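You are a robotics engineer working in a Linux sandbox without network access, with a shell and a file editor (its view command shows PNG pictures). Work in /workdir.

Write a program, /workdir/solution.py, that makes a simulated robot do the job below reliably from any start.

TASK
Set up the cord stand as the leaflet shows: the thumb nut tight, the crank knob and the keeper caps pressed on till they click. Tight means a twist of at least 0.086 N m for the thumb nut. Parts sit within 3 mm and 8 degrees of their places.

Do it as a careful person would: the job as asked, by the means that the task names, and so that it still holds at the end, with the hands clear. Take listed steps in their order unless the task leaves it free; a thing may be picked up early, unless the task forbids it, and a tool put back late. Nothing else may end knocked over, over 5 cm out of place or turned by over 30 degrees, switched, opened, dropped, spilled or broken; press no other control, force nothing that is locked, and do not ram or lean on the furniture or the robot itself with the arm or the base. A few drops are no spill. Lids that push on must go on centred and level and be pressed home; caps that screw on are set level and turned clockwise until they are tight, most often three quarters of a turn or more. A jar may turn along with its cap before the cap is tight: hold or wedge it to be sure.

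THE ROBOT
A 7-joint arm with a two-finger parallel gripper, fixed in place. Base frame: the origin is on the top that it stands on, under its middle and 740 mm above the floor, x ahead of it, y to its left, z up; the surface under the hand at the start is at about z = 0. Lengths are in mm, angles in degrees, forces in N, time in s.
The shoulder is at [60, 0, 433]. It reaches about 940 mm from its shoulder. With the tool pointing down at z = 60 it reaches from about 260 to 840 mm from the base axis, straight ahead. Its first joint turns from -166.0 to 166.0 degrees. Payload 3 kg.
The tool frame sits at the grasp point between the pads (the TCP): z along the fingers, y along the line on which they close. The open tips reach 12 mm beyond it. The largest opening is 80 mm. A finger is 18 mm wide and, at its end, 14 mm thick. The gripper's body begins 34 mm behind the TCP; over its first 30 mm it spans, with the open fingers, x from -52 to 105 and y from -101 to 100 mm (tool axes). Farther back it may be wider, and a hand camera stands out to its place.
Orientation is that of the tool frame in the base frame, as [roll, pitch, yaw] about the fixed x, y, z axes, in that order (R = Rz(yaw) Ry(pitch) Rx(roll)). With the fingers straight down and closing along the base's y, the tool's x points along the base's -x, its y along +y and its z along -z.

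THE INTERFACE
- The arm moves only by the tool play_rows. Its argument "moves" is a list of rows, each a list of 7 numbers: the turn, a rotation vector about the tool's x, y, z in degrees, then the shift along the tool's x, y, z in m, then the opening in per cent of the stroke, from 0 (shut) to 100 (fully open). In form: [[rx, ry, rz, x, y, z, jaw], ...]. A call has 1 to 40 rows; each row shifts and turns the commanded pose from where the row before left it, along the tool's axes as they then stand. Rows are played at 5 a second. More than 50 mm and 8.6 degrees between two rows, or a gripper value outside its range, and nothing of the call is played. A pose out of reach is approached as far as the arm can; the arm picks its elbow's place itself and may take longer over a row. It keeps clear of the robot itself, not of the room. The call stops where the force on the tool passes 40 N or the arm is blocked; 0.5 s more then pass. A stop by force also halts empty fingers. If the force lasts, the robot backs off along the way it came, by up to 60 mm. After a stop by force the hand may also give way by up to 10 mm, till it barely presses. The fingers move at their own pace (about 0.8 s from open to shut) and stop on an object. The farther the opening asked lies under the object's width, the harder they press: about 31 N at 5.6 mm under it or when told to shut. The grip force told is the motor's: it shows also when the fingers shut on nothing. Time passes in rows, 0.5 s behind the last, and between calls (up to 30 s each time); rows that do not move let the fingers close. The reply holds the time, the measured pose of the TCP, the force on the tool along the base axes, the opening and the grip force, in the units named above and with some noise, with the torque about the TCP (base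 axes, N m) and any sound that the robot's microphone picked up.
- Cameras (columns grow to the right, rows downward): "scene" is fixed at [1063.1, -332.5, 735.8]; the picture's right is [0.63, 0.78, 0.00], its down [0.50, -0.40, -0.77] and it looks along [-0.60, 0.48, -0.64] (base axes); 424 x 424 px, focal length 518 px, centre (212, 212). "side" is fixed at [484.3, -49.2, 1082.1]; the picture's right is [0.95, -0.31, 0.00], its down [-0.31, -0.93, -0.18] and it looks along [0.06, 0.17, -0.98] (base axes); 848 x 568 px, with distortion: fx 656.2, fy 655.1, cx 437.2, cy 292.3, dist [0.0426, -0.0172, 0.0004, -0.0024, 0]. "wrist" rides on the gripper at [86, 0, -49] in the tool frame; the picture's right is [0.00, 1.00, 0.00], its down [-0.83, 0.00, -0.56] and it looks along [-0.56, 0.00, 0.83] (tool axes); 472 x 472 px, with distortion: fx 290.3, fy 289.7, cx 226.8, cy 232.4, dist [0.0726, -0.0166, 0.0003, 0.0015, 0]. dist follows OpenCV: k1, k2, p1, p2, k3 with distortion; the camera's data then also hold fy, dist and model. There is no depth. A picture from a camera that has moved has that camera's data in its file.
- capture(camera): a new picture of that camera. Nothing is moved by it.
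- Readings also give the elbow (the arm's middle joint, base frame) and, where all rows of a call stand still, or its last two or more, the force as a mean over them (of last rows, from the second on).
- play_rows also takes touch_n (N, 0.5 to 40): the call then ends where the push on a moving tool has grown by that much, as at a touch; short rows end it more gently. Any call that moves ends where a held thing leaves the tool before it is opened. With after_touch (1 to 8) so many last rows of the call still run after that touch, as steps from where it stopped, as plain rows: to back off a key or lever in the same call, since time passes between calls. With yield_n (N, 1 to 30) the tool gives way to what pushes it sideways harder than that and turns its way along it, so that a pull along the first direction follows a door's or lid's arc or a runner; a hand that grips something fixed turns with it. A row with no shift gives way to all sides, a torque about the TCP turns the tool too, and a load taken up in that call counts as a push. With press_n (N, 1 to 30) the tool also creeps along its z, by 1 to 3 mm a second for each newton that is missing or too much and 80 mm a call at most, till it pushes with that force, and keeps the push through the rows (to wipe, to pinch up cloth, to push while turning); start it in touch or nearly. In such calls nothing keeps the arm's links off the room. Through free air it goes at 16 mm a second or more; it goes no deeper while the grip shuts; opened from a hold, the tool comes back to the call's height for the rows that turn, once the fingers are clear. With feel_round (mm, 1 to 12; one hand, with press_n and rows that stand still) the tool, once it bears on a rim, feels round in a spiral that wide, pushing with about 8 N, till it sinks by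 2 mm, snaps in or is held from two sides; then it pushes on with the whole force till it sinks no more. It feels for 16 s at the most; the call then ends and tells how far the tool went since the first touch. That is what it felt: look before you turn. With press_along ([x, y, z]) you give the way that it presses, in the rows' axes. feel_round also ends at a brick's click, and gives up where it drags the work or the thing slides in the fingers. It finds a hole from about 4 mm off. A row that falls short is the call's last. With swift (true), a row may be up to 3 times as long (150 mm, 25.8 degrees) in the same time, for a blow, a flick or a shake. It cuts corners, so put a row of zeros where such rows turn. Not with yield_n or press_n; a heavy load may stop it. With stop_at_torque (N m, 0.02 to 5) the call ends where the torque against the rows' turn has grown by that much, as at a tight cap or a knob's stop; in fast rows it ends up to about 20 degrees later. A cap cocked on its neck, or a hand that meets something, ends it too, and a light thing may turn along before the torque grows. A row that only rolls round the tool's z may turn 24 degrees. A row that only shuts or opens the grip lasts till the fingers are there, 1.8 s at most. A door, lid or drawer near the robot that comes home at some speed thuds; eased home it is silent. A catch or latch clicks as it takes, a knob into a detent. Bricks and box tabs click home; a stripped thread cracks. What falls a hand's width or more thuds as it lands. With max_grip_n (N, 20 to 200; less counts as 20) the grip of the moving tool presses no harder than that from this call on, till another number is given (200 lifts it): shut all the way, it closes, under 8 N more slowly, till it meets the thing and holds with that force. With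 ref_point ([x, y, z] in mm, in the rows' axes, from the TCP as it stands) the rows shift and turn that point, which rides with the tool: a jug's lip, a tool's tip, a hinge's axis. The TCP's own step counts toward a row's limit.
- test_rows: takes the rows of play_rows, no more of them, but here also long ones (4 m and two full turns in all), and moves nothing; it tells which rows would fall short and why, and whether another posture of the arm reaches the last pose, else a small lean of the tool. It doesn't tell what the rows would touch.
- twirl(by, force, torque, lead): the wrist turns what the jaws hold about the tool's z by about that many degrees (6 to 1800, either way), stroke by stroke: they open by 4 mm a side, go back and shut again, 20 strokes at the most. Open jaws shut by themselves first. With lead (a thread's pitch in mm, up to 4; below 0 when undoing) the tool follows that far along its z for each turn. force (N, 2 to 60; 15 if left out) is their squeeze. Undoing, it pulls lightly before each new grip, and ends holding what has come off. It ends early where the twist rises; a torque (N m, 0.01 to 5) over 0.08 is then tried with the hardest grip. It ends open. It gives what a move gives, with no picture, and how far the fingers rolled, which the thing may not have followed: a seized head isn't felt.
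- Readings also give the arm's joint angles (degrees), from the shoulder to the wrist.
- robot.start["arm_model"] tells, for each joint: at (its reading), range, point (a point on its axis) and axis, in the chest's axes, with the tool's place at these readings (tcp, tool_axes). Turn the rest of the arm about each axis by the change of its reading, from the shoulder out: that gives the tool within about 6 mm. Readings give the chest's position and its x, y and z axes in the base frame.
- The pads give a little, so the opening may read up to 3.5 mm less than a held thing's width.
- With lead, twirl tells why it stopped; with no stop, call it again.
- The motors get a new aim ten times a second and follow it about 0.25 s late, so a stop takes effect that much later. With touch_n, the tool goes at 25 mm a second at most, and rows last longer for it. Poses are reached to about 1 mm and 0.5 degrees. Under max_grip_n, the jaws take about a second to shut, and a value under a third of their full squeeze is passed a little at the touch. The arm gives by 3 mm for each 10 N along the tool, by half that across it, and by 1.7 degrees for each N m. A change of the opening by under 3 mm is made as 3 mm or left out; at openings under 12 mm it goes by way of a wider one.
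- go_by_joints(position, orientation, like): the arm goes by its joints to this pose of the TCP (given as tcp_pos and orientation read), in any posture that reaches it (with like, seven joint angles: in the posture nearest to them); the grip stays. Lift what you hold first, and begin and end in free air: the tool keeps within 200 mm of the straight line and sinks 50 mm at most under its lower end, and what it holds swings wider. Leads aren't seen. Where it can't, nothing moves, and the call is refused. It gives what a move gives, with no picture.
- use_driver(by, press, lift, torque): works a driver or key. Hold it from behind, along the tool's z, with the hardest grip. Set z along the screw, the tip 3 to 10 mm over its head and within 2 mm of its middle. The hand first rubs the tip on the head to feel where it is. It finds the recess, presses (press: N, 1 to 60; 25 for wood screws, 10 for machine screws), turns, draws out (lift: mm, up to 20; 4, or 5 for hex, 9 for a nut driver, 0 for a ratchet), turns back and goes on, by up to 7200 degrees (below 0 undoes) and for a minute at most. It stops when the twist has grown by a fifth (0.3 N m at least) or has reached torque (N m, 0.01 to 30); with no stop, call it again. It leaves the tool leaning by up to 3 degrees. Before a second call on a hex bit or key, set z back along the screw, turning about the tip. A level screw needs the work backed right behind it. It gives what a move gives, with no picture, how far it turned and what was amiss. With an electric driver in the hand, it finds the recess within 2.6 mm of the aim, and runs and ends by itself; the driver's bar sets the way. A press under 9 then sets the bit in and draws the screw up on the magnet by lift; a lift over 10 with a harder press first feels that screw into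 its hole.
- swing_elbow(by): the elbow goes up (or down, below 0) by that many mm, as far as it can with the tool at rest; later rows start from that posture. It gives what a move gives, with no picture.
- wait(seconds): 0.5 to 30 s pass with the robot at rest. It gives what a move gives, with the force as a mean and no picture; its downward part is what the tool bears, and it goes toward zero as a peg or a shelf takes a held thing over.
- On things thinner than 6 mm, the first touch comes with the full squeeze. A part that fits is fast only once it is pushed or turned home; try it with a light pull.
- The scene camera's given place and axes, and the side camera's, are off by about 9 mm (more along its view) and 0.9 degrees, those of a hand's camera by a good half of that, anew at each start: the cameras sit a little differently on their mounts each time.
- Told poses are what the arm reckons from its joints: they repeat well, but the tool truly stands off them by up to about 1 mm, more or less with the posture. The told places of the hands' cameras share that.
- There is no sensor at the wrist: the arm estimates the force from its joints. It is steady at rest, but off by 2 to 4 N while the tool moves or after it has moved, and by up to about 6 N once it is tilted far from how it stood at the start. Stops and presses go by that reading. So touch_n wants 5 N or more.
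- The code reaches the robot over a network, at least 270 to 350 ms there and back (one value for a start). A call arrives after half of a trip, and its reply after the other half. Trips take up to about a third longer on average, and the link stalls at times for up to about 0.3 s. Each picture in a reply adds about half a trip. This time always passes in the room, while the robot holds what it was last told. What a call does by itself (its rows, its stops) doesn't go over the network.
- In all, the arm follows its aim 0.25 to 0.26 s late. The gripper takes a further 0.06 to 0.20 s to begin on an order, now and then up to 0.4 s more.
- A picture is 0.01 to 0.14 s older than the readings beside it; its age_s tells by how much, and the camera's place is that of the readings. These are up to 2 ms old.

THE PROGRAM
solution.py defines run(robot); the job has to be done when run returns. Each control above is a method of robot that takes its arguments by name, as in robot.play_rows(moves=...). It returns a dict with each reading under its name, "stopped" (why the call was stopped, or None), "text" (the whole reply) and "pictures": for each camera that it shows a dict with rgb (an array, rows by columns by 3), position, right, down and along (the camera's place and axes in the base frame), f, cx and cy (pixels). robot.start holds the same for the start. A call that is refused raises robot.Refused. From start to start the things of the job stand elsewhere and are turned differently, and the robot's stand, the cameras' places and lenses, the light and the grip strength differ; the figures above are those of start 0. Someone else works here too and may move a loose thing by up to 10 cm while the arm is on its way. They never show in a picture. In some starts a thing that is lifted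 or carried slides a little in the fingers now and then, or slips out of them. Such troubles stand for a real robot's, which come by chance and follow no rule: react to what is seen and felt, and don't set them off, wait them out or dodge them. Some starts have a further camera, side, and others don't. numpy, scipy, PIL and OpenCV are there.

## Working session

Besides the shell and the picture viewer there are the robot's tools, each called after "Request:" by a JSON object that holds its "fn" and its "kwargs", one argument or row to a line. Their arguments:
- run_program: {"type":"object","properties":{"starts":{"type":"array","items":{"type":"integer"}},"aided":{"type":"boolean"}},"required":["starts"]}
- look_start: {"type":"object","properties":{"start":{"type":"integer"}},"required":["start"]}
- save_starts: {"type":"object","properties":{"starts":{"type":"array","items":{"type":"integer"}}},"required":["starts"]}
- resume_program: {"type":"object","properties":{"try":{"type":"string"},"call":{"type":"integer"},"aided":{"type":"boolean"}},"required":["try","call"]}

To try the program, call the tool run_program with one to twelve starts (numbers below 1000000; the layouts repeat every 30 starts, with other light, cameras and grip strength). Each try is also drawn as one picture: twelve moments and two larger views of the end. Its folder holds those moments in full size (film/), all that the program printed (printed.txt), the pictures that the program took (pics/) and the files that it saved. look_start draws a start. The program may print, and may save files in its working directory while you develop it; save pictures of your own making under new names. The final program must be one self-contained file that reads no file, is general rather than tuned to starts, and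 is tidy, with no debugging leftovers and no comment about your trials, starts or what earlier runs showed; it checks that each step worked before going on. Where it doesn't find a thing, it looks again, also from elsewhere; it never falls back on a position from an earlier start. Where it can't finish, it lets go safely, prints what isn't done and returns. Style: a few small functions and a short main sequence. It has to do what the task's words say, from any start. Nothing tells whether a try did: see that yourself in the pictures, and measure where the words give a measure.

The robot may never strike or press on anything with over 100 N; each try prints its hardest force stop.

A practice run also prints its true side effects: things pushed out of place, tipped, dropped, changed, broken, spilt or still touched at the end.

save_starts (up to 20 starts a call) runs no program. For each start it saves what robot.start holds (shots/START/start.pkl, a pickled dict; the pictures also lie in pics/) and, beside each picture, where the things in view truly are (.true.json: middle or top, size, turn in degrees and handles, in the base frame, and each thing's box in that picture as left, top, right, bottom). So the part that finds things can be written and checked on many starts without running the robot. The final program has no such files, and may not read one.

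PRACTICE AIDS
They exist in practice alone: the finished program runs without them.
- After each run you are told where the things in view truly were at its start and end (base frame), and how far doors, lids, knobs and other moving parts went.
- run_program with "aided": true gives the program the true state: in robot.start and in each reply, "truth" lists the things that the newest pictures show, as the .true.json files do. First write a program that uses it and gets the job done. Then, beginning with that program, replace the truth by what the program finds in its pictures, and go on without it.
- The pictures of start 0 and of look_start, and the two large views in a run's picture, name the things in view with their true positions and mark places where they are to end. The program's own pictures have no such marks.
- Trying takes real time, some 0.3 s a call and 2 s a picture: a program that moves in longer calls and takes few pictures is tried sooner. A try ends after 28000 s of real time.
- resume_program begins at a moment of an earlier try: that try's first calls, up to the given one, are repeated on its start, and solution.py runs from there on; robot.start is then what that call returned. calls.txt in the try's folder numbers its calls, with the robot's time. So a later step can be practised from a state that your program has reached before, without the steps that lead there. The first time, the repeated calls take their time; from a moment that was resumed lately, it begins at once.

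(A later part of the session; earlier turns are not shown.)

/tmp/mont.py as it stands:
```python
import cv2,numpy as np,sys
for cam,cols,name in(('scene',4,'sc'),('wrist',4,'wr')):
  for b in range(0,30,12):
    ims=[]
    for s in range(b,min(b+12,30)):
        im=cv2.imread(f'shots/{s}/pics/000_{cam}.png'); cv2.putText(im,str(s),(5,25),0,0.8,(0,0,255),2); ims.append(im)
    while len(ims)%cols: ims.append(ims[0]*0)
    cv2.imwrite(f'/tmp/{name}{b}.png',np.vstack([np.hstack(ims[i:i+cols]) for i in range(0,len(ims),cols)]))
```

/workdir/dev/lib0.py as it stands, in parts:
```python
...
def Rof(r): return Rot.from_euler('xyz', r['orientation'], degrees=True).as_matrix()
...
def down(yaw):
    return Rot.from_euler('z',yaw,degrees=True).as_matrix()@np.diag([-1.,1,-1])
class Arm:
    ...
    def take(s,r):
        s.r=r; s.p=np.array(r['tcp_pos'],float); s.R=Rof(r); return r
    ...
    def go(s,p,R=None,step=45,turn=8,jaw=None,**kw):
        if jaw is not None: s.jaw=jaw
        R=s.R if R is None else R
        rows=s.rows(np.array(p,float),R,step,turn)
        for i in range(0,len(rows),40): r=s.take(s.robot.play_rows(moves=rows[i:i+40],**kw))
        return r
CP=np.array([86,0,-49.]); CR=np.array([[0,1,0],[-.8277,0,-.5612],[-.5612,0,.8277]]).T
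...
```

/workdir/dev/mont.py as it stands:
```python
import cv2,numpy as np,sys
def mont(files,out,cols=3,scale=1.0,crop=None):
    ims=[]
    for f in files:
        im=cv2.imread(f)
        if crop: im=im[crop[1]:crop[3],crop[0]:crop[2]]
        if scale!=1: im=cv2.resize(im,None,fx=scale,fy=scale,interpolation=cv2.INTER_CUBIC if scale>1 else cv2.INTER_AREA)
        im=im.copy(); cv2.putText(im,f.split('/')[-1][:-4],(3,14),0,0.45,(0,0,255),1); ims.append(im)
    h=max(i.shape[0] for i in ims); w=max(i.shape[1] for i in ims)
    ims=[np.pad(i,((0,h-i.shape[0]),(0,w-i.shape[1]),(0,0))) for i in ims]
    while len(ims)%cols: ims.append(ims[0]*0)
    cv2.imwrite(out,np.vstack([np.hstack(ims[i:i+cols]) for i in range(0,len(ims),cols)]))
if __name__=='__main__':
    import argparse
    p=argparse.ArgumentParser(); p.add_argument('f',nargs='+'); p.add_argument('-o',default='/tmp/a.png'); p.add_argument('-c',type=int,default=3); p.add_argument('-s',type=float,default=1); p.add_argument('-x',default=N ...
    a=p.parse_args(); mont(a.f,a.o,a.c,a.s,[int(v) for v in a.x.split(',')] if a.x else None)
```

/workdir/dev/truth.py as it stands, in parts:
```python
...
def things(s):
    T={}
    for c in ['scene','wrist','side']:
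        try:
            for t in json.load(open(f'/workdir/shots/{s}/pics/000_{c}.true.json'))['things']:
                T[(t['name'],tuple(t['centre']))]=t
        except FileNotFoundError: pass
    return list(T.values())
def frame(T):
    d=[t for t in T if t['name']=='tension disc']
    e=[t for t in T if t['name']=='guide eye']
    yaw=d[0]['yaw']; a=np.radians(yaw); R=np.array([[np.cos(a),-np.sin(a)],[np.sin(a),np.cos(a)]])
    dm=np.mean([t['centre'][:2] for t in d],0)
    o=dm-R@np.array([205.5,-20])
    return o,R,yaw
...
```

Request:
{"fn": "run_program", "kwargs": {
  "starts": [0]
}}

```text
start 0: the program ran to its end; ended at 83 s after 66 calls; force stops 0; side effects: none; picture: runs/005_start0/film.png
truly, at the start (base frame, mm): cord spool middle [211.0, 374.0, 33.0], turned -57.0 degrees; guide eye middle [245.0, 220.0, 33.0], turned 90.0 degrees; tension disc middle [683.0, 215.0, 19.0], turned 0.0 degrees; cord spool middle [411.0, 372.0, 33.0], turned 13.0 degrees; guide eye middle [315.0, 220.0, 33.0], turned 90.0 degrees; tension disc middle [738.0, 215.0, 19.0], turned 0.0 degrees; tension spring middle [813.0, 108.0, 5.0], turned -159.0 degrees; measuring wheel middle [700.0, 338.0, 21.0], turned 167.0 degrees; pinch roller middle [776.0, 62.0, 7.0], turned -99.0 degrees; thumb nut middle [493.0, 63.0, 7.0], turned 144.0 degrees; crank knob middle [792.0, 183.0, 17.0], turned 135.0 degrees; keeper cap middle [203.0, 121.0, 17.0], turned 10.0 degrees; keeper cap middle [290.0, 57.0, 8.0], turned -156.0 degrees; keeper cap middle [574.0, 51.0, 8.0], turned 3.0 degrees; cord stand leaflet middle [482.0, 513.0, 133.0], turned 2.0 degrees; cord stand base middle [505.0, 235.0, 51.0], turned 0.0 degrees
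truly, at the end (base frame, mm): cord spool middle [211.0, 374.0, 33.0], turned -57.0 degrees; guide eye middle [245.0, 220.0, 33.0], turned 90.0 degrees; tension disc middle [683.0, 215.0, 19.0], turned 0.0 degrees; cord spool middle [411.0, 372.0, 33.0], turned 13.0 degrees; guide eye middle [315.0, 220.0, 33.0], turned 90.0 degrees; tension disc middle [738.0, 215.0, 19.0], turned 0.0 degrees; tension spring middle [813.0, 108.0, 5.0], turned -159.0 degrees; measuring wheel middle [700.0, 338.0, 21.0], turned 167.0 degrees; pinch roller middle [776.0, 62.0, 7.0], turned -99.0 degrees; thumb nut middle [493.0, 63.0, 7.0], turned 144.0 degrees; crank knob middle [792.0, 183.0, 17.0], turned 135.0 degrees; keeper cap middle [203.0, 121.0, 17.0], turned 10.0 degrees; keeper cap middle [290.0, 57.0, 8.0], turned -156.0 degrees; keeper cap middle [574.0, 51.0, 8.0], turned 3.0 degrees; cord stand base middle [505.0, 235.0, 51.0], turned 0.0 degrees; cord stand parts board middle [505.0, 235.0, 10.0], turned 0.0 degrees
None [493.8, 234.0, 169.9] [180.0, 0.0, -179.9] [34.7, 19.9, -5.6, 138.2, 5.1, 22.1, 24.6]
None [497.3, 226.8, 170.6] [-179.8, -0.1, -135.1] [24.5, 19.8, 2.6, 138.2, -3.0, 22.1, -15.2]
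None [504.8, 224.1, 169.8] [-180.0, -0.1, -90.1] [16.0, 20.8, 9.5, 137.0, -8.9, 22.8, -56.8]
None [419.8, 251.2, 124.9] [-180.0, -0.1, -90.1] [25.4, 22.8, 6.8, 146.2, -13.6, 11.5, -44.9]
None [505.4, 251.9, 125.2] [-179.8, 0.2, -90.0] [19.4, 29.1, 8.3, 132.8, -12.5, 18.6, -51.5]
None [589.6, 252.3, 124.9] [-180.0, 0.1, -89.9] [15.7, 36.8, 9.0, 117.0, -11.7, 27.0, -56.7]
None [607.6, 235.5, 124.3] [-179.8, -0.1, 179.9] [32.9, 37.9, -9.0, 114.8, 11.3, 28.3, 15.8]
None [521.1, 234.1, 126.0] [179.8, -0.1, -179.7] [36.2, 29.5, -7.7, 131.6, 12.0, 19.5, 17.8]
None [437.1, 235.7, 124.1] [-179.9, 0.2, 179.7] [41.6, 23.4, -7.0, 145.2, 12.7, 11.7, 23.0]
None [299.4, 219.2, 110.9] [-180.0, -0.1, -179.9] [43.7, 18.7, 3.4, 164.4, 18.5, -3.2, 28.5]
None [294.9, 246.1, 90.2] [180.0, 0.1, -119.8] [46.0, 24.4, -1.7, 160.9, -8.2, -5.4, -7.6]
None [496.4, 242.5, 170.5] [-179.6, 0.4, 134.9] [41.8, 20.9, -11.3, 136.6, 9.0, 23.4, 68.0]
None [505.4, 262.2, 199.7] [-179.9, -0.2, 90.1] [51.6, 19.3, -19.8, 133.8, 14.0, 28.7, 110.4]
None [724.3, 214.1, 110.1] [179.8, 0.0, 179.8] [18.2, 52.5, -0.4, 87.9, 0.7, 39.6, 17.6]
None [755.2, 215.4, 50.2] [-179.7, 0.1, -179.7] [17.7, 65.7, -0.6, 72.4, 0.4, 41.9, 16.9]
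None [740.5, 337.8, 60.1] [-179.9, 0.0, 179.8] [26.6, 71.8, -0.3, 58.6, 0.2, 49.6, 26.6]
None [817.4, 211.4, 51.7] [179.7, 0.2, 179.9] [15.6, 91.1, -0.4, 23.8, 0.6, 64.9, 15.5]
None [820.5, 199.6, 50.1] [179.7, 0.1, 179.9] [14.8, 89.8, -0.4, 26.3, 0.6, 63.7, 14.6]
None [818.7, 61.8, 40.7] [179.8, 0.0, -180.0] [5.5, 75.5, -1.4, 54.7, 2.0, 49.8, 3.8]
None [616.5, 50.3, 40.8] [-179.9, -0.1, -180.0] [6.7, 45.9, -1.2, 117.8, 2.5, 16.4, 3.5]
None [535.9, 63.5, 39.8] [-179.9, -0.1, 180.0] [9.0, 40.5, -0.7, 133.1, 3.1, 6.5, 5.3]
```

```bash
cd /workdir; D=$(ls -d runs/* | tail -1); echo $D; ls $D/pics/*wrist.png | wc -l; python3 dev/mont.py $(ls $D/pics/*wrist.png | sed -n 2,13p) -c 4 -s 1;  python3 dev/mont.py $(ls $D/pics/*wrist.png | sed -n 14,22p) -c 3 -s 1.3 -o /tmp/b.png
```

```text
runs/005_start0
22
```

View /tmp/a.png

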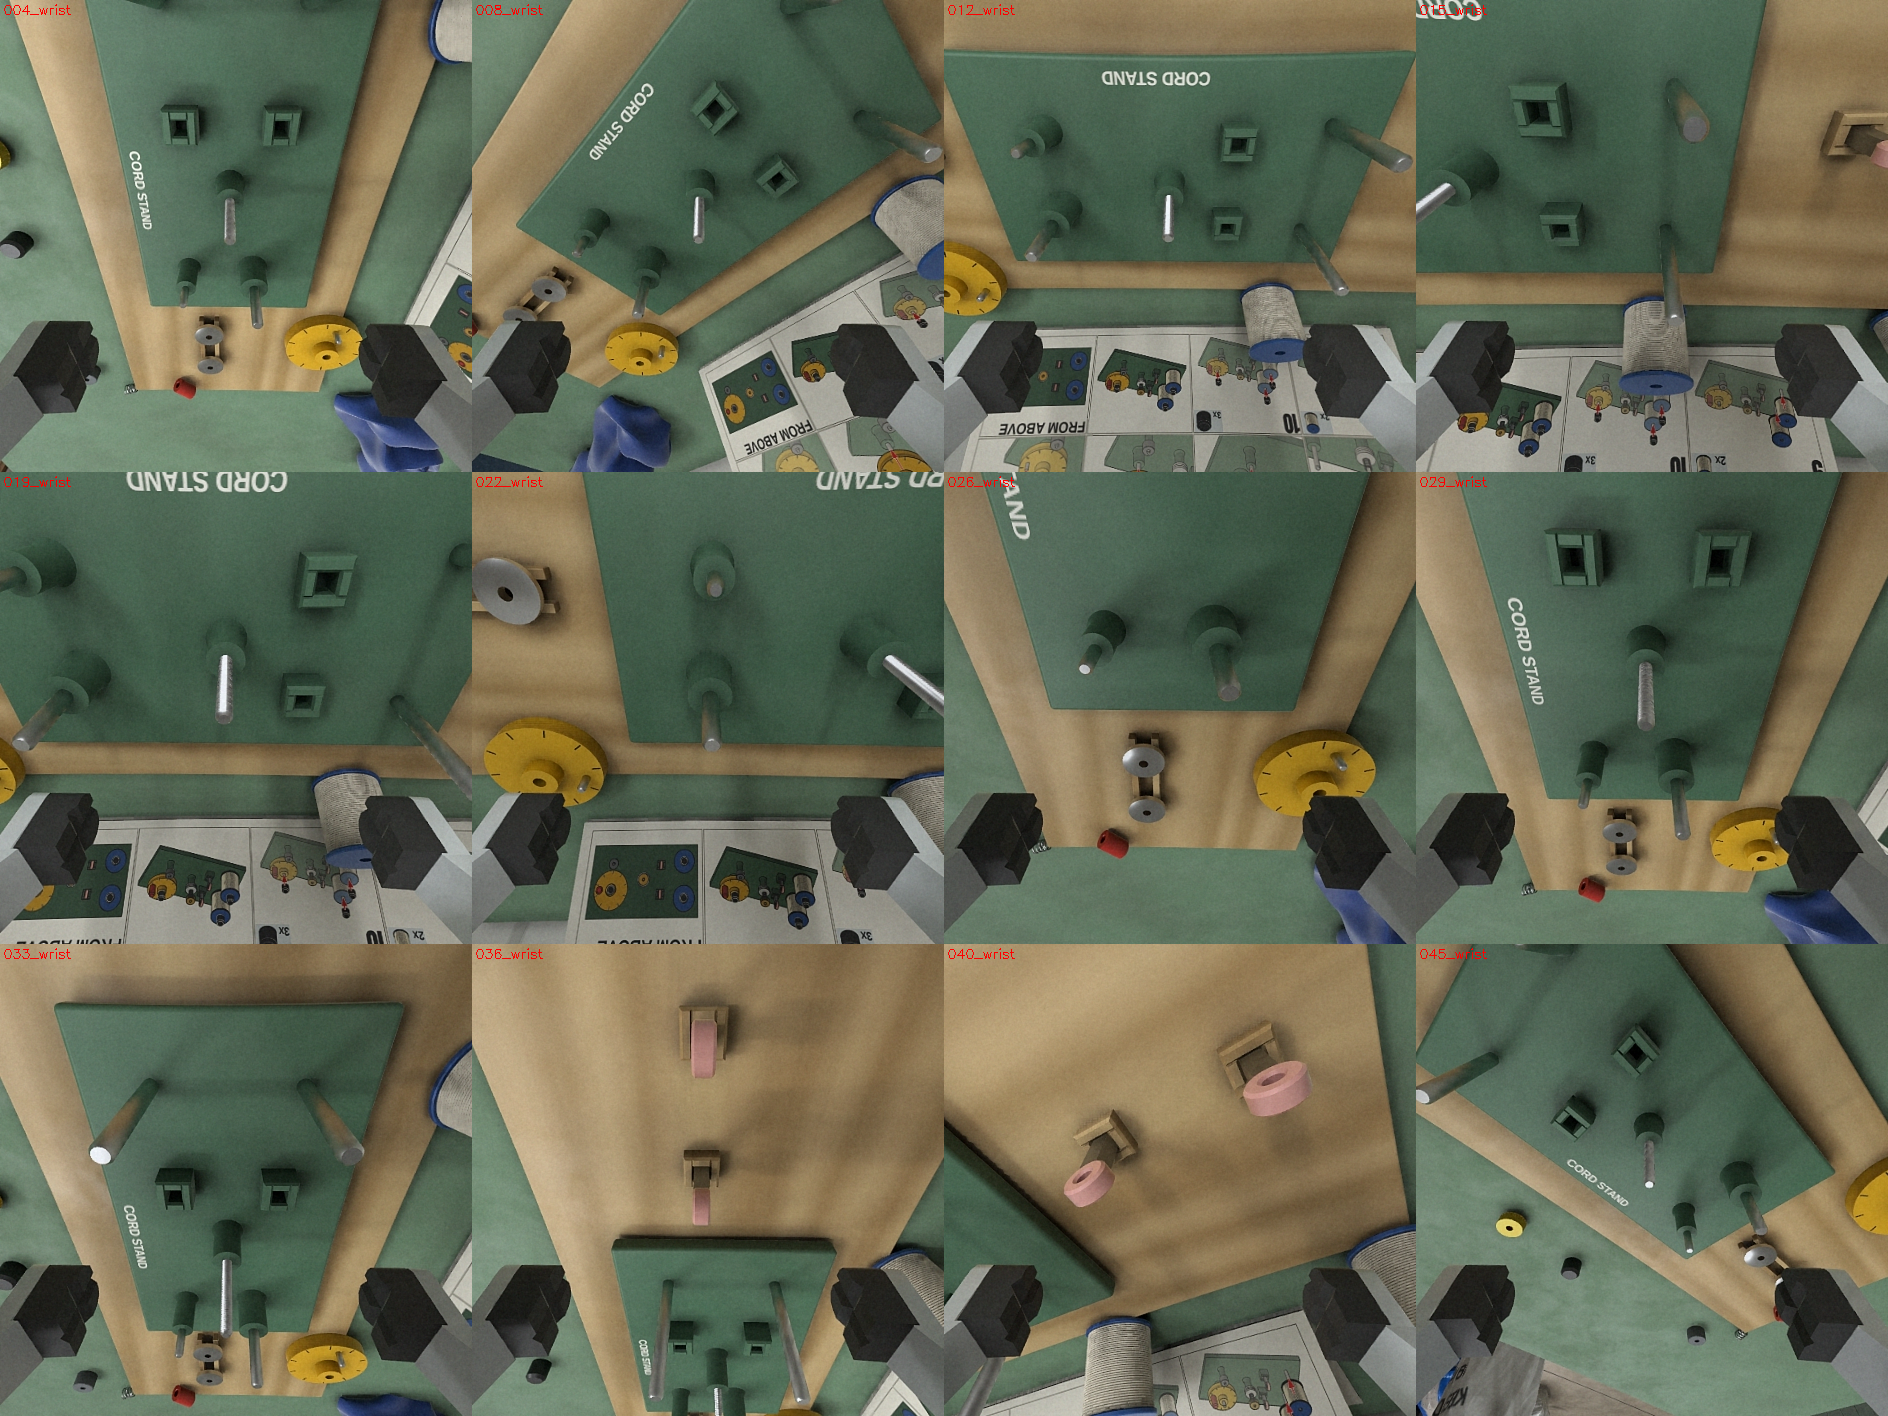

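View /tmp/b.png

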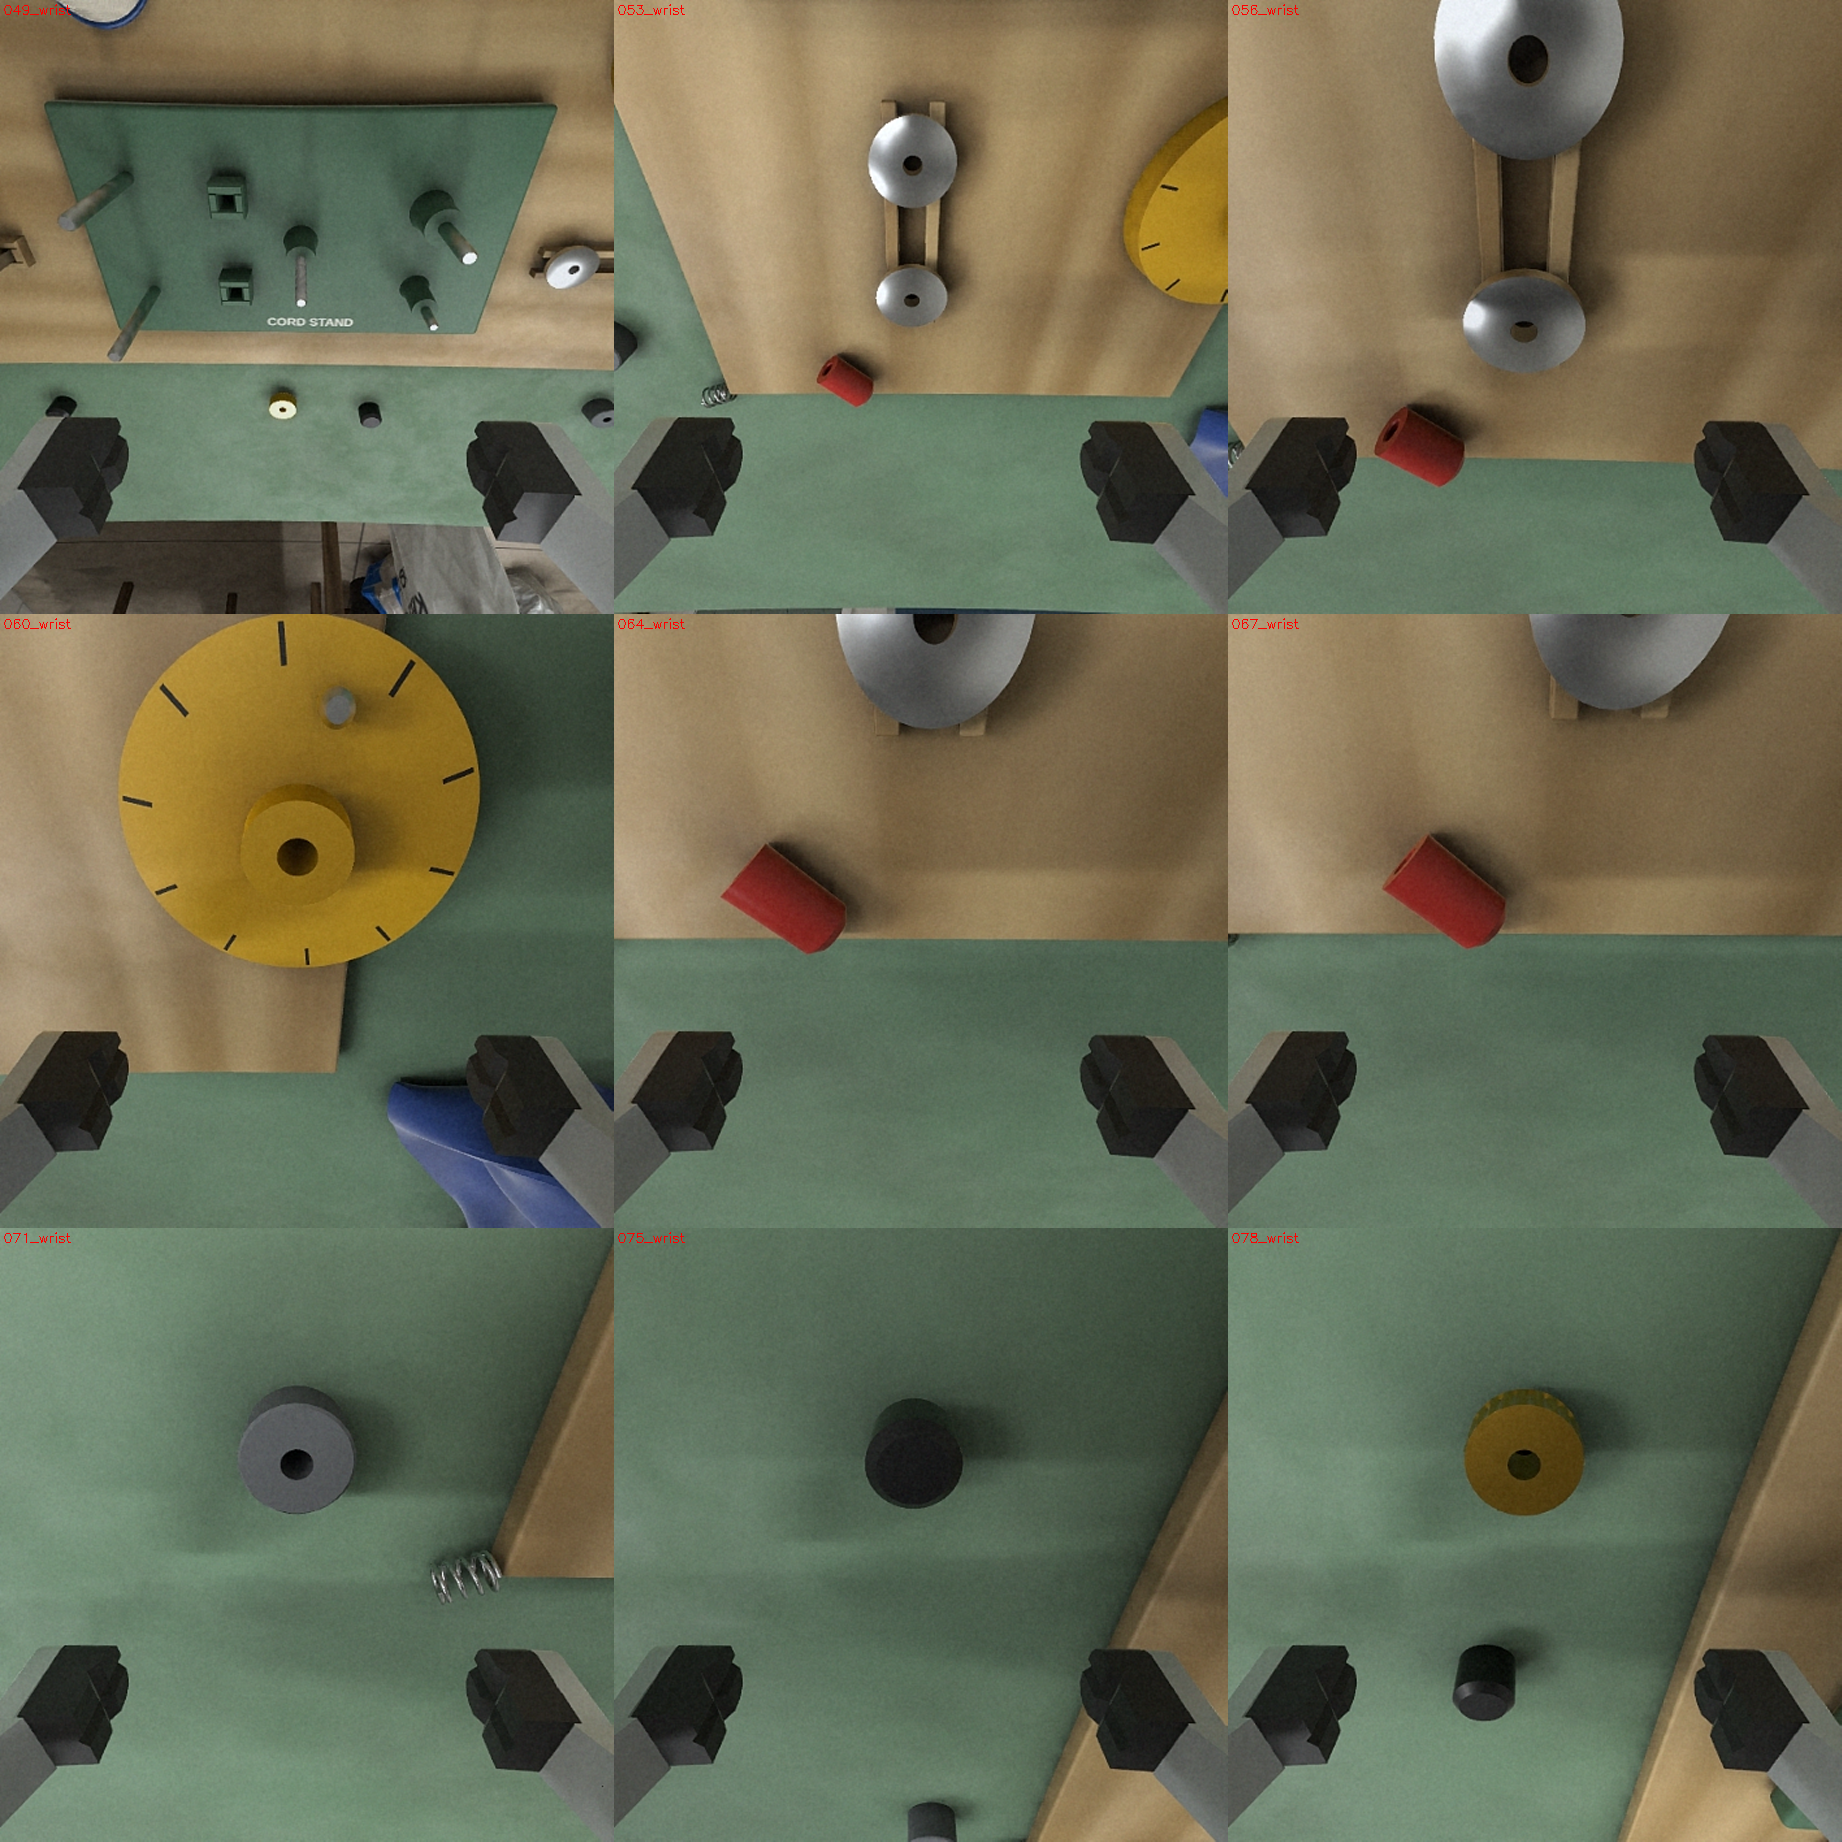

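```bash
cd /workdir; python3 - <<'E'
import sys,pickle; sys.path.insert(0,'dev')
from lib0 import *
np.set_printoptions(precision=3,suppress=True,linewidth=200)
for s in range(0,30,3):
    d=pickle.load(open(f'shots/{s}/start.pkl','rb')); w=d['pictures']['wrist']; R=Rof(d)
    print(s,R.T@(w['position']-d['tcp_pos']),R.T@w['right'],R.T@w['along'],w['f'],w['cx'],w['cy'],w['dist'],d['pictures']['scene']['f'],d['chest position'], d['arm_model']['point'][0])
E
cat > solution.py <<'E'
import sys,os
sys.path.insert(0,'/workdir/dev')
from lib0 import *
np.set_printoptions(precision=2,suppress=True,linewidth=200)
def run(robot):
    a=Arm(robot)
    a.go([450,100,250],down(0))
    a.go([500,-60,120],down(0))
    def show(t,r): print(t,r['time'],r['tcp_pos'],r['orientation'],r['force'],r['stopped'])
    show('go',a.r)
    for i in range(2): show('wait',a.take(robot.wait(seconds=0.5)))
    for i in range(2): show('zero',a.take(robot.play_rows(moves=[[0,0,0,0,0,0,100]])))
    for d in (0.3,0.3,0.3,0.3,-0.3,-0.3,-0.3,-0.3,-0.3,1,-1):
        show(f'dx {d}',a.take(robot.play_rows(moves=[[0,0,0,-d/1000,0,0,100]])))
    for d in (0.3,0.3,0.3,0.3,-0.3,-0.3,-0.3,-0.3,-0.3,1,-1):
        show(f'dy {d}',a.take(robot.play_rows(moves=[[0,0,0,0,d/1000,0,100]])))
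    for d in (20,-20,20,-20):
        show(f'dz {d}',a.take(robot.play_rows(moves=[[0,0,0,0,0,d/5000,100]]*5)))
    for lean in (0,10,20,30,40,50,-10,-20,-30,-40,-50,-60,-70):
        R=down(0 if lean>=0 else 0)@Rot.from_euler('y',lean,degrees=True).as_matrix()
        a.go([500,-60,110],R,jaw=30)
        a.go([500,-60,60 if abs(lean)<35 else 80],R)
        r=a.go([500,-60,5],R,step=4,touch_n=6)
        show(f'lean {lean} camz {(R@CP)[2]:.0f}',r)
        if lean in(0,40,-50): robot.capture(camera='scene'); robot.capture(camera='wrist')
        a.go([500,-60,110],R)
    print(r['text'])
    print(robot.test_rows(moves=[[0,0,0,0,0,0.5,100]]))
E
```

```text
0 [ 85.5   0.3 -48.6] [0.    1.    0.001] [-0.561 -0.001  0.828] 290.3 226.8 232.4 [ 0.073 -0.017  0.     0.002  0.   ] 518.2 [-0.0, -0.0, 432.8] [60.0, 0.0, 0.0]
3 [ 86.015  -0.55  -48.45 ] [-0.001  1.    -0.   ] [-0.56  -0.     0.828] 290.3 226.8 232.4 [ 0.073 -0.017  0.     0.002  0.   ] 582.5 [0.1, 0.1, 433.0] [60.0, 0.0, 0.0]
6 [ 85.3  -0.  -48.4] [-0.001  1.    -0.001] [-0.561 -0.     0.828] 290.3 226.8 232.4 [ 0.073 -0.017  0.     0.002  0.   ] 545.7 [0.0, -0.0, 433.2] [60.0, 0.0, 0.0]
9 [ 86.884  -0.051 -48.248] [ 0.001  1.    -0.001] [-0.562  0.001  0.827] 290.3 226.8 232.4 [ 0.073 -0.017  0.     0.002  0.   ] 441.8 [0.1, -0.1, 433.0] [60.0, 0.0, 0.0]
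12 [ 86.7   0.5 -48.1] [-0.     1.     0.001] [-0.562 -0.001  0.827] 290.3 226.8 232.4 [ 0.073 -0.017  0.     0.002  0.   ] 445.5 [0.0, 0.1, 433.1] [60.0, 0.0, 0.0]
15 [ 86.8   0.1 -48.3] [-0.     1.     0.001] [-0.563 -0.001  0.826] 290.3 226.8 232.4 [ 0.073 -0.017  0.     0.002  0.   ] 486.5 [0.0, 0.1, 432.9] [60.0, 0.0, 0.0]
18 [ 85.499   0.449 -48.5  ] [0.    1.    0.001] [-0.563 -0.001  0.826] 290.3 226.8 232.4 [ 0.073 -0.017  0.     0.002  0.   ] 548.8 [-0.1, 0.1, 433.0] [60.0, 0.0, 0.0]
21 [ 86.1    -0.785 -48.499] [-0.002  1.     0.   ] [-0.562 -0.001  0.827] 290.3 226.8 232.4 [ 0.073 -0.017  0.     0.002  0.   ] 574.1 [0.1, 0.1, 433.1] [60.0, 0.0, 0.0]
24 [ 85.6     0.584 -48.299] [-0.002  1.     0.   ] [-0.562 -0.001  0.827] 290.3 226.8 232.4 [ 0.073 -0.017  0.     0.002  0.   ] 399.1 [0.1, -0.0, 433.2] [60.0, 0.0, 0.0]
27 [ 85.499  -0.849 -48.4  ] [ 0.  1. -0.] [-0.562  0.     0.827] 290.3 226.8 232.4 [ 0.073 -0.017  0.     0.002  0.   ] 499.7 [-0.1, 0.2, 433.0] [60.0, 0.0, 0.0]
```

Request:
{"fn": "run_program", "kwargs": {
  "starts": [0],
  "aided": true
}}

```text
start 0: the program ran to its end; ended at 128 s after 91 calls; force stops 0; side effects: none; picture: runs/006_start0/film.png
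truly, at the start (base frame, mm): cord spool middle [211.0, 374.0, 33.0], turned -57.0 degrees; guide eye middle [245.0, 220.0, 33.0], turned 90.0 degrees; tension disc middle [683.0, 215.0, 19.0], turned 0.0 degrees; cord spool middle [411.0, 372.0, 33.0], turned 13.0 degrees; guide eye middle [315.0, 220.0, 33.0], turned 90.0 degrees; tension disc middle [738.0, 215.0, 19.0], turned 0.0 degrees; tension spring middle [813.0, 108.0, 5.0], turned -159.0 degrees; measuring wheel middle [700.0, 338.0, 21.0], turned 167.0 degrees; pinch roller middle [776.0, 62.0, 7.0], turned -99.0 degrees; thumb nut middle [493.0, 63.0, 7.0], turned 144.0 degrees; crank knob middle [792.0, 183.0, 17.0], turned 135.0 degrees; keeper cap middle [203.0, 121.0, 17.0], turned 10.0 degrees; keeper cap middle [290.0, 57.0, 8.0], turned -156.0 degrees; keeper cap middle [574.0, 51.0, 8.0], turned 3.0 degrees; cord stand leaflet middle [482.0, 513.0, 133.0], turned 2.0 degrees; cord stand base middle [505.0, 235.0, 51.0], turned 0.0 degrees
truly, at the end (base frame, mm): cord spool middle [211.0, 374.0, 33.0], turned -57.0 degrees; guide eye middle [245.0, 220.0, 33.0], turned 90.0 degrees; tension disc middle [683.0, 215.0, 19.0], turned 0.0 degrees; cord spool middle [411.0, 372.0, 33.0], turned 13.0 degrees; guide eye middle [315.0, 220.0, 33.0], turned 90.0 degrees; tension disc middle [738.0, 215.0, 19.0], turned 0.0 degrees; tension spring middle [813.0, 108.0, 5.0], turned -159.0 degrees; measuring wheel middle [700.0, 338.0, 21.0], turned 167.0 degrees; pinch roller middle [776.0, 62.0, 7.0], turned -99.0 degrees; thumb nut middle [493.0, 63.0, 7.0], turned 144.0 degrees; crank knob middle [792.0, 183.0, 17.0], turned 135.0 degrees; keeper cap middle [203.0, 121.0, 17.0], turned 10.0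 degrees; keeper cap middle [290.0, 57.0, 8.0], turned -156.0 degrees; keeper cap middle [574.0, 51.0, 8.0], turned 3.0 degrees; cord stand base middle [505.0, 235.0, 51.0], turned 0.0 degrees; cord stand parts board middle [505.0, 235.0, 10.0], turned 0.0 degrees
end (1 is at the shoulder); short by 487.0 mm and 0.0 degrees; no clear posture reaches the last pose from here)', 'would fall short': 'row 1 (row 1: joint 6 at its end (1 is at the shoulder); short by 487.0 mm and 0.0 degrees; no clear posture reaches the last pose from here)', 'truth': [{'name': 'cord spool', 'centre': [211.0, 374.0, 33.0], 'size': [51.0, 51.0, 55.0], 'yaw': -57.0, 'tilt': 14, 'foot_top_z': [-2.0, 68.0]}, {'name': 'guide eye', 'centre': [245.0, 220.0, 33.0], 'size': [8.0, 18.0, 47.0], 'yaw': 90.0, 'tilt': 0, 'foot_top_z': [9.0, 56.0]}, {'name': 'tension disc', 'centre': [683.0, 215.0, 19.0], 'size': [30.0, 30.0, 6.0], 'yaw': 0.0, 'tilt': 0, 'foot_top_z': [16.0, 22.0]}, {'name': 'cord spool', 'centre': [411.0, 372.0, 33.0], 'size': [51.0, 51.0, 55.0], 'yaw': 13.0, 'tilt': 15, 'foot_top_z': [-1.0, 67.0]}, {'name': 'guide eye', 'centre': [315.0, 220.0, 33.0], 'size': [8.0, 18.0, 47.0], 'yaw': 90.0, 'tilt': 0, 'foot_top_z': [9.0, 56.0]}, {'name': 'tension disc', 'centre': [738.0, 215.0, 19.0], 'size': [30.0, 30.0, 6.0], 'yaw': 0.0, 'tilt': 0, 'foot_top_z': [16.0, 22.0]}, {'name': 'tension spring', 'centre': [813.0, 108.0, 5.0], 'size': [12.0, 12.0, 16.0], 'yaw': -159.0, 'tilt': 90, 'foot_top_z': [-2.0, 13.0]}, {'name': 'measuring wheel', 'centre': [700.0, 338.0, 21.0], 'size': [80.0, 80.0, 24.0], 'yaw': 167.0, 'tilt': 0, 'foot_top_z': [9.0, 33.0]}, {'name': 'pinch roller', 'centre': [776.0, 62.0, 7.0], 'size': [24.0, 24.0, 14.0], 'yaw': -99.0, 'tilt': 0, 'foot_top_z': [0.0, 14.0]}, {'name': 'thumb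 nut', 'centre': [493.0, 63.0, 7.0], 'size': [25.0, 25.0, 13.0], 'yaw': 144.0, 'tilt': 0, 'foot_top_z': [0.0, 13.0]}, {'name': 'crank knob', 'centre': [792.0, 183.0, 17.0], 'size': [16.0, 16.0, 26.0], 'yaw': 135.0, 'tilt': 90, 'foot_top_z': [7.0, 27.0]}, {'name': 'keeper cap', 'centre': [203.0, 121.0, 17.0], 'size': [20.0, 20.0, 16.0], 'yaw': 10.0, 'tilt': 0, 'foot_top_z': [9.0, 25.0]}, {'name': 'keeper cap', 'centre': [290.0, 57.0, 8.0], 'size': [20.0, 20.0, 16.0], 'yaw': -156.0, 'tilt': 0, 'foot_top_z': [0.0, 16.0]}, {'name': 'keeper cap', 'centre': [574.0, 51.0, 8.0], 'size': [20.0, 20.0, 16.0], 'yaw': 3.0, 'tilt': 0, 'foot_top_z': [0.0, 16.0]}, {'name': 'cord stand base', 'centre': [505.0, 235.0, 51.0], 'size': [264.0, 150.0, 84.0], 'yaw': 0.0, 'tilt': 0, 'foot_top_z': [9.0, 93.0]}, {'name': 'cord stand parts board', 'centre': [505.0, 235.0, 10.0], 'size': [610.0, 240.0, 19.0], 'yaw': 0.0, 'tilt': 0, 'foot_top_z': [0.0, 19.0]}], 'pictures': {}}
```

```bash
cd /workdir; D=$(ls -d runs/* | tail -1); cut -c1-260 $D/printed.txt; python3 dev/mont.py $D/pics/0[1-9]*scene.png $D/pics/1*scene.png -c 3 -s 2.5 -x 60,100,300,340; ls $D/pics
```

```text
go 3.9 [500.8, -60.4, 120.9] [179.9, -0.1, -179.9] [-0.6, 1.0, 0.2] None
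wait 5.2 [500.3, -59.6, 120.5] [180.0, 0.0, -180.0] [-0.1, 0.9, 0.3] None
wait 6.6 [500.3, -59.6, 120.5] [180.0, 0.0, -180.0] [-0.2, 1.0, 0.4] None
zero 7.6 [500.3, -59.6, 120.5] [180.0, 0.0, -180.0] [-0.1, 0.9, 0.3] None
zero 8.6 [500.3, -59.6, 120.4] [180.0, 0.0, -180.0] [-0.1, 0.9, 0.3] None
dx 0.3 9.7 [500.3, -59.6, 120.5] [180.0, 0.0, -180.0] [-0.1, 0.9, 0.3] None
dx 0.3 10.7 [501.1, -60.0, 120.4] [180.0, 0.0, -180.0] [-0.3, 0.6, 0.2] None
dx 0.3 11.8 [501.2, -59.9, 120.5] [180.0, 0.0, -179.9] [-0.4, 0.6, 0.2] None
dx 0.3 12.8 [501.9, -59.3, 120.7] [180.0, 0.0, -179.9] [-0.5, 0.3, 0.1] None
dx -0.3 13.9 [501.9, -59.3, 120.8] [180.0, 0.0, -180.0] [-0.4, 0.4, 0.1] None
dx -0.3 14.9 [501.1, -60.0, 120.6] [180.0, 0.0, -180.0] [-0.3, 0.2, 0.3] None
dx -0.3 15.9 [501.2, -59.9, 120.6] [180.0, 0.0, -180.0] [-0.2, 0.2, 0.3] None
dx -0.3 16.9 [501.2, -59.9, 120.6] [180.0, 0.0, -179.9] [-0.2, 0.2, 0.5] None
dx -0.3 18.0 [500.3, -59.4, 120.3] [180.0, 0.0, -179.9] [-0.1, 0.0, 0.5] None
dx 1 19.0 [501.4, -60.1, 120.5] [180.0, 0.0, -180.0] [-0.7, 0.2, 0.4] None
dx -1 20.1 [500.2, -59.2, 120.6] [180.0, 0.0, -179.9] [-0.3, -0.2, 0.4] None
dy 0.3 21.1 [500.3, -59.2, 120.6] [180.0, 0.0, -179.9] [-0.2, -0.1, 0.4] None
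dy 0.3 22.2 [500.3, -59.2, 120.6] [180.0, 0.0, -179.9] [-0.3, 0.0, 0.4] None
dy 0.3 23.2 [500.3, -59.2, 120.6] [180.0, 0.0, -179.9] [-0.5, -0.1, 0.4] None
dy 0.3 24.2 [501.3, -58.7, 120.2] [180.0, 0.0, -179.9] [-1.0, 0.3, 0.2] None
dy -0.3 25.3 [501.2, -58.8, 120.2] [180.0, 0.0, -180.0] [-1.0, 0.2, 0.2] None
dy -0.3 26.3 [500.4, -59.5, 120.4] [180.0, 0.0, -180.0] [-0.9, 0.8, 0.1] None
dy -0.3 27.3 [500.5, -59.5, 120.4] [180.0, 0.0, -179.9] [-0.9, 0.7, 0.1] None
dy -0.3 28.3 [500.5, -59.5, 120.4] [180.0, 0.0, -180.0] [-0.8, 0.8, 0.0] None
dy -0.3 29.3 [500.5, -59.5, 120.4] [180.0, 0.0, -180.0] [-0.9, 0.7, -0.1] None
dy 1 30.4 [500.5, -59.5, 120.4] [180.0, 0.0, -180.0] [-0.8, 0.8, 0.0] None
dy -1 31.4 [500.5, -59.5, 120.4] [180.0, 0.0, -180.0] [-0.9, 0.8, 0.1] None
dz 20 33.2 [500.5, -60.3, 100.9] [180.0, 0.0, -180.0] [0.2, 0.3, 0.4] None
dz -20 35.0 [500.2, -60.0, 120.9] [180.0, 0.0, -180.0] [0.2, -0.8, -1.4] None
dz 20 36.8 [500.2, -59.5, 100.3] [180.0, 0.0, -180.0] [0.4, -0.1, 0.5] None
dz -20 38.6 [500.6, -59.9, 121.2] [180.0, 0.0, -180.0] [-0.3, 0.4, -2.1] None
lean 0 camz 49 45.1 [500.3, -59.9, 12.4] [-180.0, 0.1, -180.0] [-1.7, 1.6, 6.0] stopped in row 14: the force on the tool changed by as much as was asked; the commanded pose now lies on the row's line, as far along as the tool got
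lean 10 camz 63 53.7 [499.9, -59.7, 13.9] [-179.9, -10.0, 180.0] [0.1, -0.4, 0.8] stopped in row 14: the force on the tool changed by as much as was asked; the commanded pose now lies on the row's line, as far along as the tool got
lean 20 camz 75 61.1 [501.5, -59.8, 14.8] [-179.9, -20.0, 179.9] [-0.3, 0.1, 0.2] stopped in row 14: the force on the tool changed by as much as was asked; the commanded pose now lies on the row's line, as far along as the tool got
lean 30 camz 85 68.7 [500.4, -59.7, 14.9] [-179.9, -29.9, 179.9] [-0.7, -0.1, -0.5] stopped in row 14: the force on the tool changed by as much as was asked; the commanded pose now lies on the row's line, as far along as the tool got
lean 40 camz 93 76.9 [499.5, -59.1, 15.3] [179.8, -39.8, 180.0] [-0.1, -0.6, 0.4] stopped in row 18: the force on the tool changed by as much as was asked; the commanded pose now lies on the row's line, as far along as the tool got
lean 50 camz 97 86.1 [500.3, -60.2, 14.8] [-179.9, -50.0, 179.9] [-0.5, -1.1, 0.5] stopped in row 19: the force on the tool changed by as much as was asked; the commanded pose now lies on the row's line, as far along as the tool got
lean -10 camz 33 94.7 [499.8, -60.0, 13.9] [-179.9, 10.1, 179.9] [0.0, 1.4, 1.7] stopped in row 14: the force on the tool changed by as much as was asked; the commanded pose now lies on the row's line, as far along as the tool got
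lean -20 camz 17 102.3 [501.2, -59.2, 14.6] [180.0, 19.8, 179.9] [-0.8, 1.6, 2.3] stopped in row 14: the force on the tool changed by as much as was asked; the commanded pose now lies on the row's line, as far along as the tool got
lean -30 camz -1 108.4 [503.5, -60.6, 94.6] [179.4, 25.2, 179.9] [-0.8, 0.8, 2.6] None
lean -40 camz -18 112.6 [503.2, -60.5, 95.8] [179.4, 25.2, 180.0] [-0.8, 0.9, 1.8] None
lean -50 camz -34 116.8 [504.0, -61.1, 96.5] [178.9, 25.5, 179.8] [-1.4, 0.5, 1.7] None
lean -60 camz -50 122.0 [505.3, -60.8, 96.6] [178.9, 25.5, 179.8] [-1.0, 0.5, 1.5] None
lean -70 camz -64 126.2 [505.3, -60.9, 96.6] [178.9, 25.5, 179.8] [-0.8, 0.4, 1.5] None
time: 126.2
tcp_pos: [505.3, -60.9, 96.6]
orientation: [178.9, 25.5, 179.8]
force: [-0.8, 0.4, 1.5]
ft_torque: [-0.06, -0.05, 0.14]
finger_gap: 24.5
gripper_force: 0.0
joint angles: [-23.5, 37.3, 12.7, 151.6, 0.6, -32.8, -15.6]
elbow: [302.1, -84.9, 635.9]
out of reach, approached as far as the arm can: row 1 (row 1: joint 6 at its end (1 is at the shoulder); short by 4.0 mm and 2.0 degrees)
joints allow a turn about the tool's z of: [140.0, -210.0]
chest position: [-0.0, -0.0, 432.8]
chest axes: [[1.0, 0.0, 0.0], [0.0, 1.0, 0.0], [0.0, 0.0, 1.0]]
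{'stopped': None, 'text': 'would fall short: row 1 (row 1: joint 6 at its end (1 is at the shoulder); short by 487.0 mm and 0.0 degrees; no clear posture reaches the last pose from here)', 'would fall short': 'row 1 (row 1: joint 6 at its end (1 is at the shou
000_scene.json
000_scene.png
000_side.json
000_side.png
000_wrist.json
000_wrist.png
044_scene.json
044_scene.png
045_wrist.json
045_wrist.png
066_scene.json
066_scene.png
067_wrist.json
067_wrist.png
098_scene.json
098_scene.png
099_wrist.json
099_wrist.png[ WARN:0@0.060] global loadsave.cpp:275 findDecoder imread_('runs/006_start0/pics/1*scene.png'): can't open/read file: check file path/integrity
Traceback (most recent call last):
  File "/workdir/dev/mont.py", line 16, in <module>
    a=p.parse_args(); mont(a.f,a.o,a.c,a.s,[int(v) for v in a.x.split(',')] if a.x else None)
                      ~~~~^^^^^^^^^^^^^^^^^^^^^^^^^^^^^^^^^^^^^^^^^^^^^^^^^^^^^^^^^^^^^^^^^^^
  File "/workdir/dev/mont.py", line 6, in mont
    if crop: im=im[crop[1]:crop[3],crop[0]:crop[2]]
                ~~^^^^^^^^^^^^^^^^^^^^^^^^^^^^^^^^^
TypeError: 'NoneType' object is not subscriptable
```

```bash
cd /workdir; D=$(ls -d runs/* | tail -1); python3 dev/mont.py $D/pics/0[1-9]*scene.png  -c 3 -s 2.5 -x 60,100,300,340 -o /tmp/b.png; cat > dev/ortho.py <<'E'
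import numpy as np,cv2,pickle,sys
sys.path.insert(0,'/workdir/dev')
from truth import *
def project(c,P):
    d=np.asarray(P,float)-c['position']; z=d@c['along']; x=d@c['right']/z; y=d@c['down']/z
    if 'dist' in c:
        k1,k2,p1,p2,k3=c['dist']; r2=x*x+y*y; g=1+k1*r2+k2*r2*r2
        x,y=x*g+2*p1*x*y+p2*(r2+2*x*x), y*g+p1*(r2+2*y*y)+2*p2*x*y
    return np.stack([c['f']*x+c['cx'],c.get('fy',c['f'])*y+c['cy']],-1)
def ortho(c,o,R,xs,ys,z):
    X,Y=np.meshgrid(xs,ys); P=np.stack([X,Y],-1)@R.T+o; P=np.dstack([P,np.full(X.shape,z)])
    uv=project(c,P).astype(np.float32)
    return cv2.remap(c['rgb'],uv[...,0],uv[...,1],cv2.INTER_LINEAR)
if __name__=='__main__':
    ims=[]
    for s in (0,7,9,16):
        d=pickle.load(open(f'/workdir/shots/{s}/start.pkl','rb')); o,R,yaw=frame(things(s))
        im=ortho(d['pictures']['side'],o,R,np.arange(-700,600,1.4),np.arange(400,-450,-1.4),0)
        for x in range(-700,600,100): cv2.line(im,(int((x+700)/1.4),0),(int((x+700)/1.4),1000),(255,0,255) if x==0 else (255,255,0),1)
        for y in range(-400,400,100): cv2.line(im,(0,int((400-y)/1.4)),(1000,int((400-y)/1.4)),(255,0,255) if y==0 else (255,255,0),1)
        ims.append(im[...,::-1])
    cv2.imwrite('/tmp/a.png',np.vstack([np.hstack(ims[:2]),np.hstack(ims[2:])]))
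E
python3 dev/ortho.py
```

```text
(no output)
```

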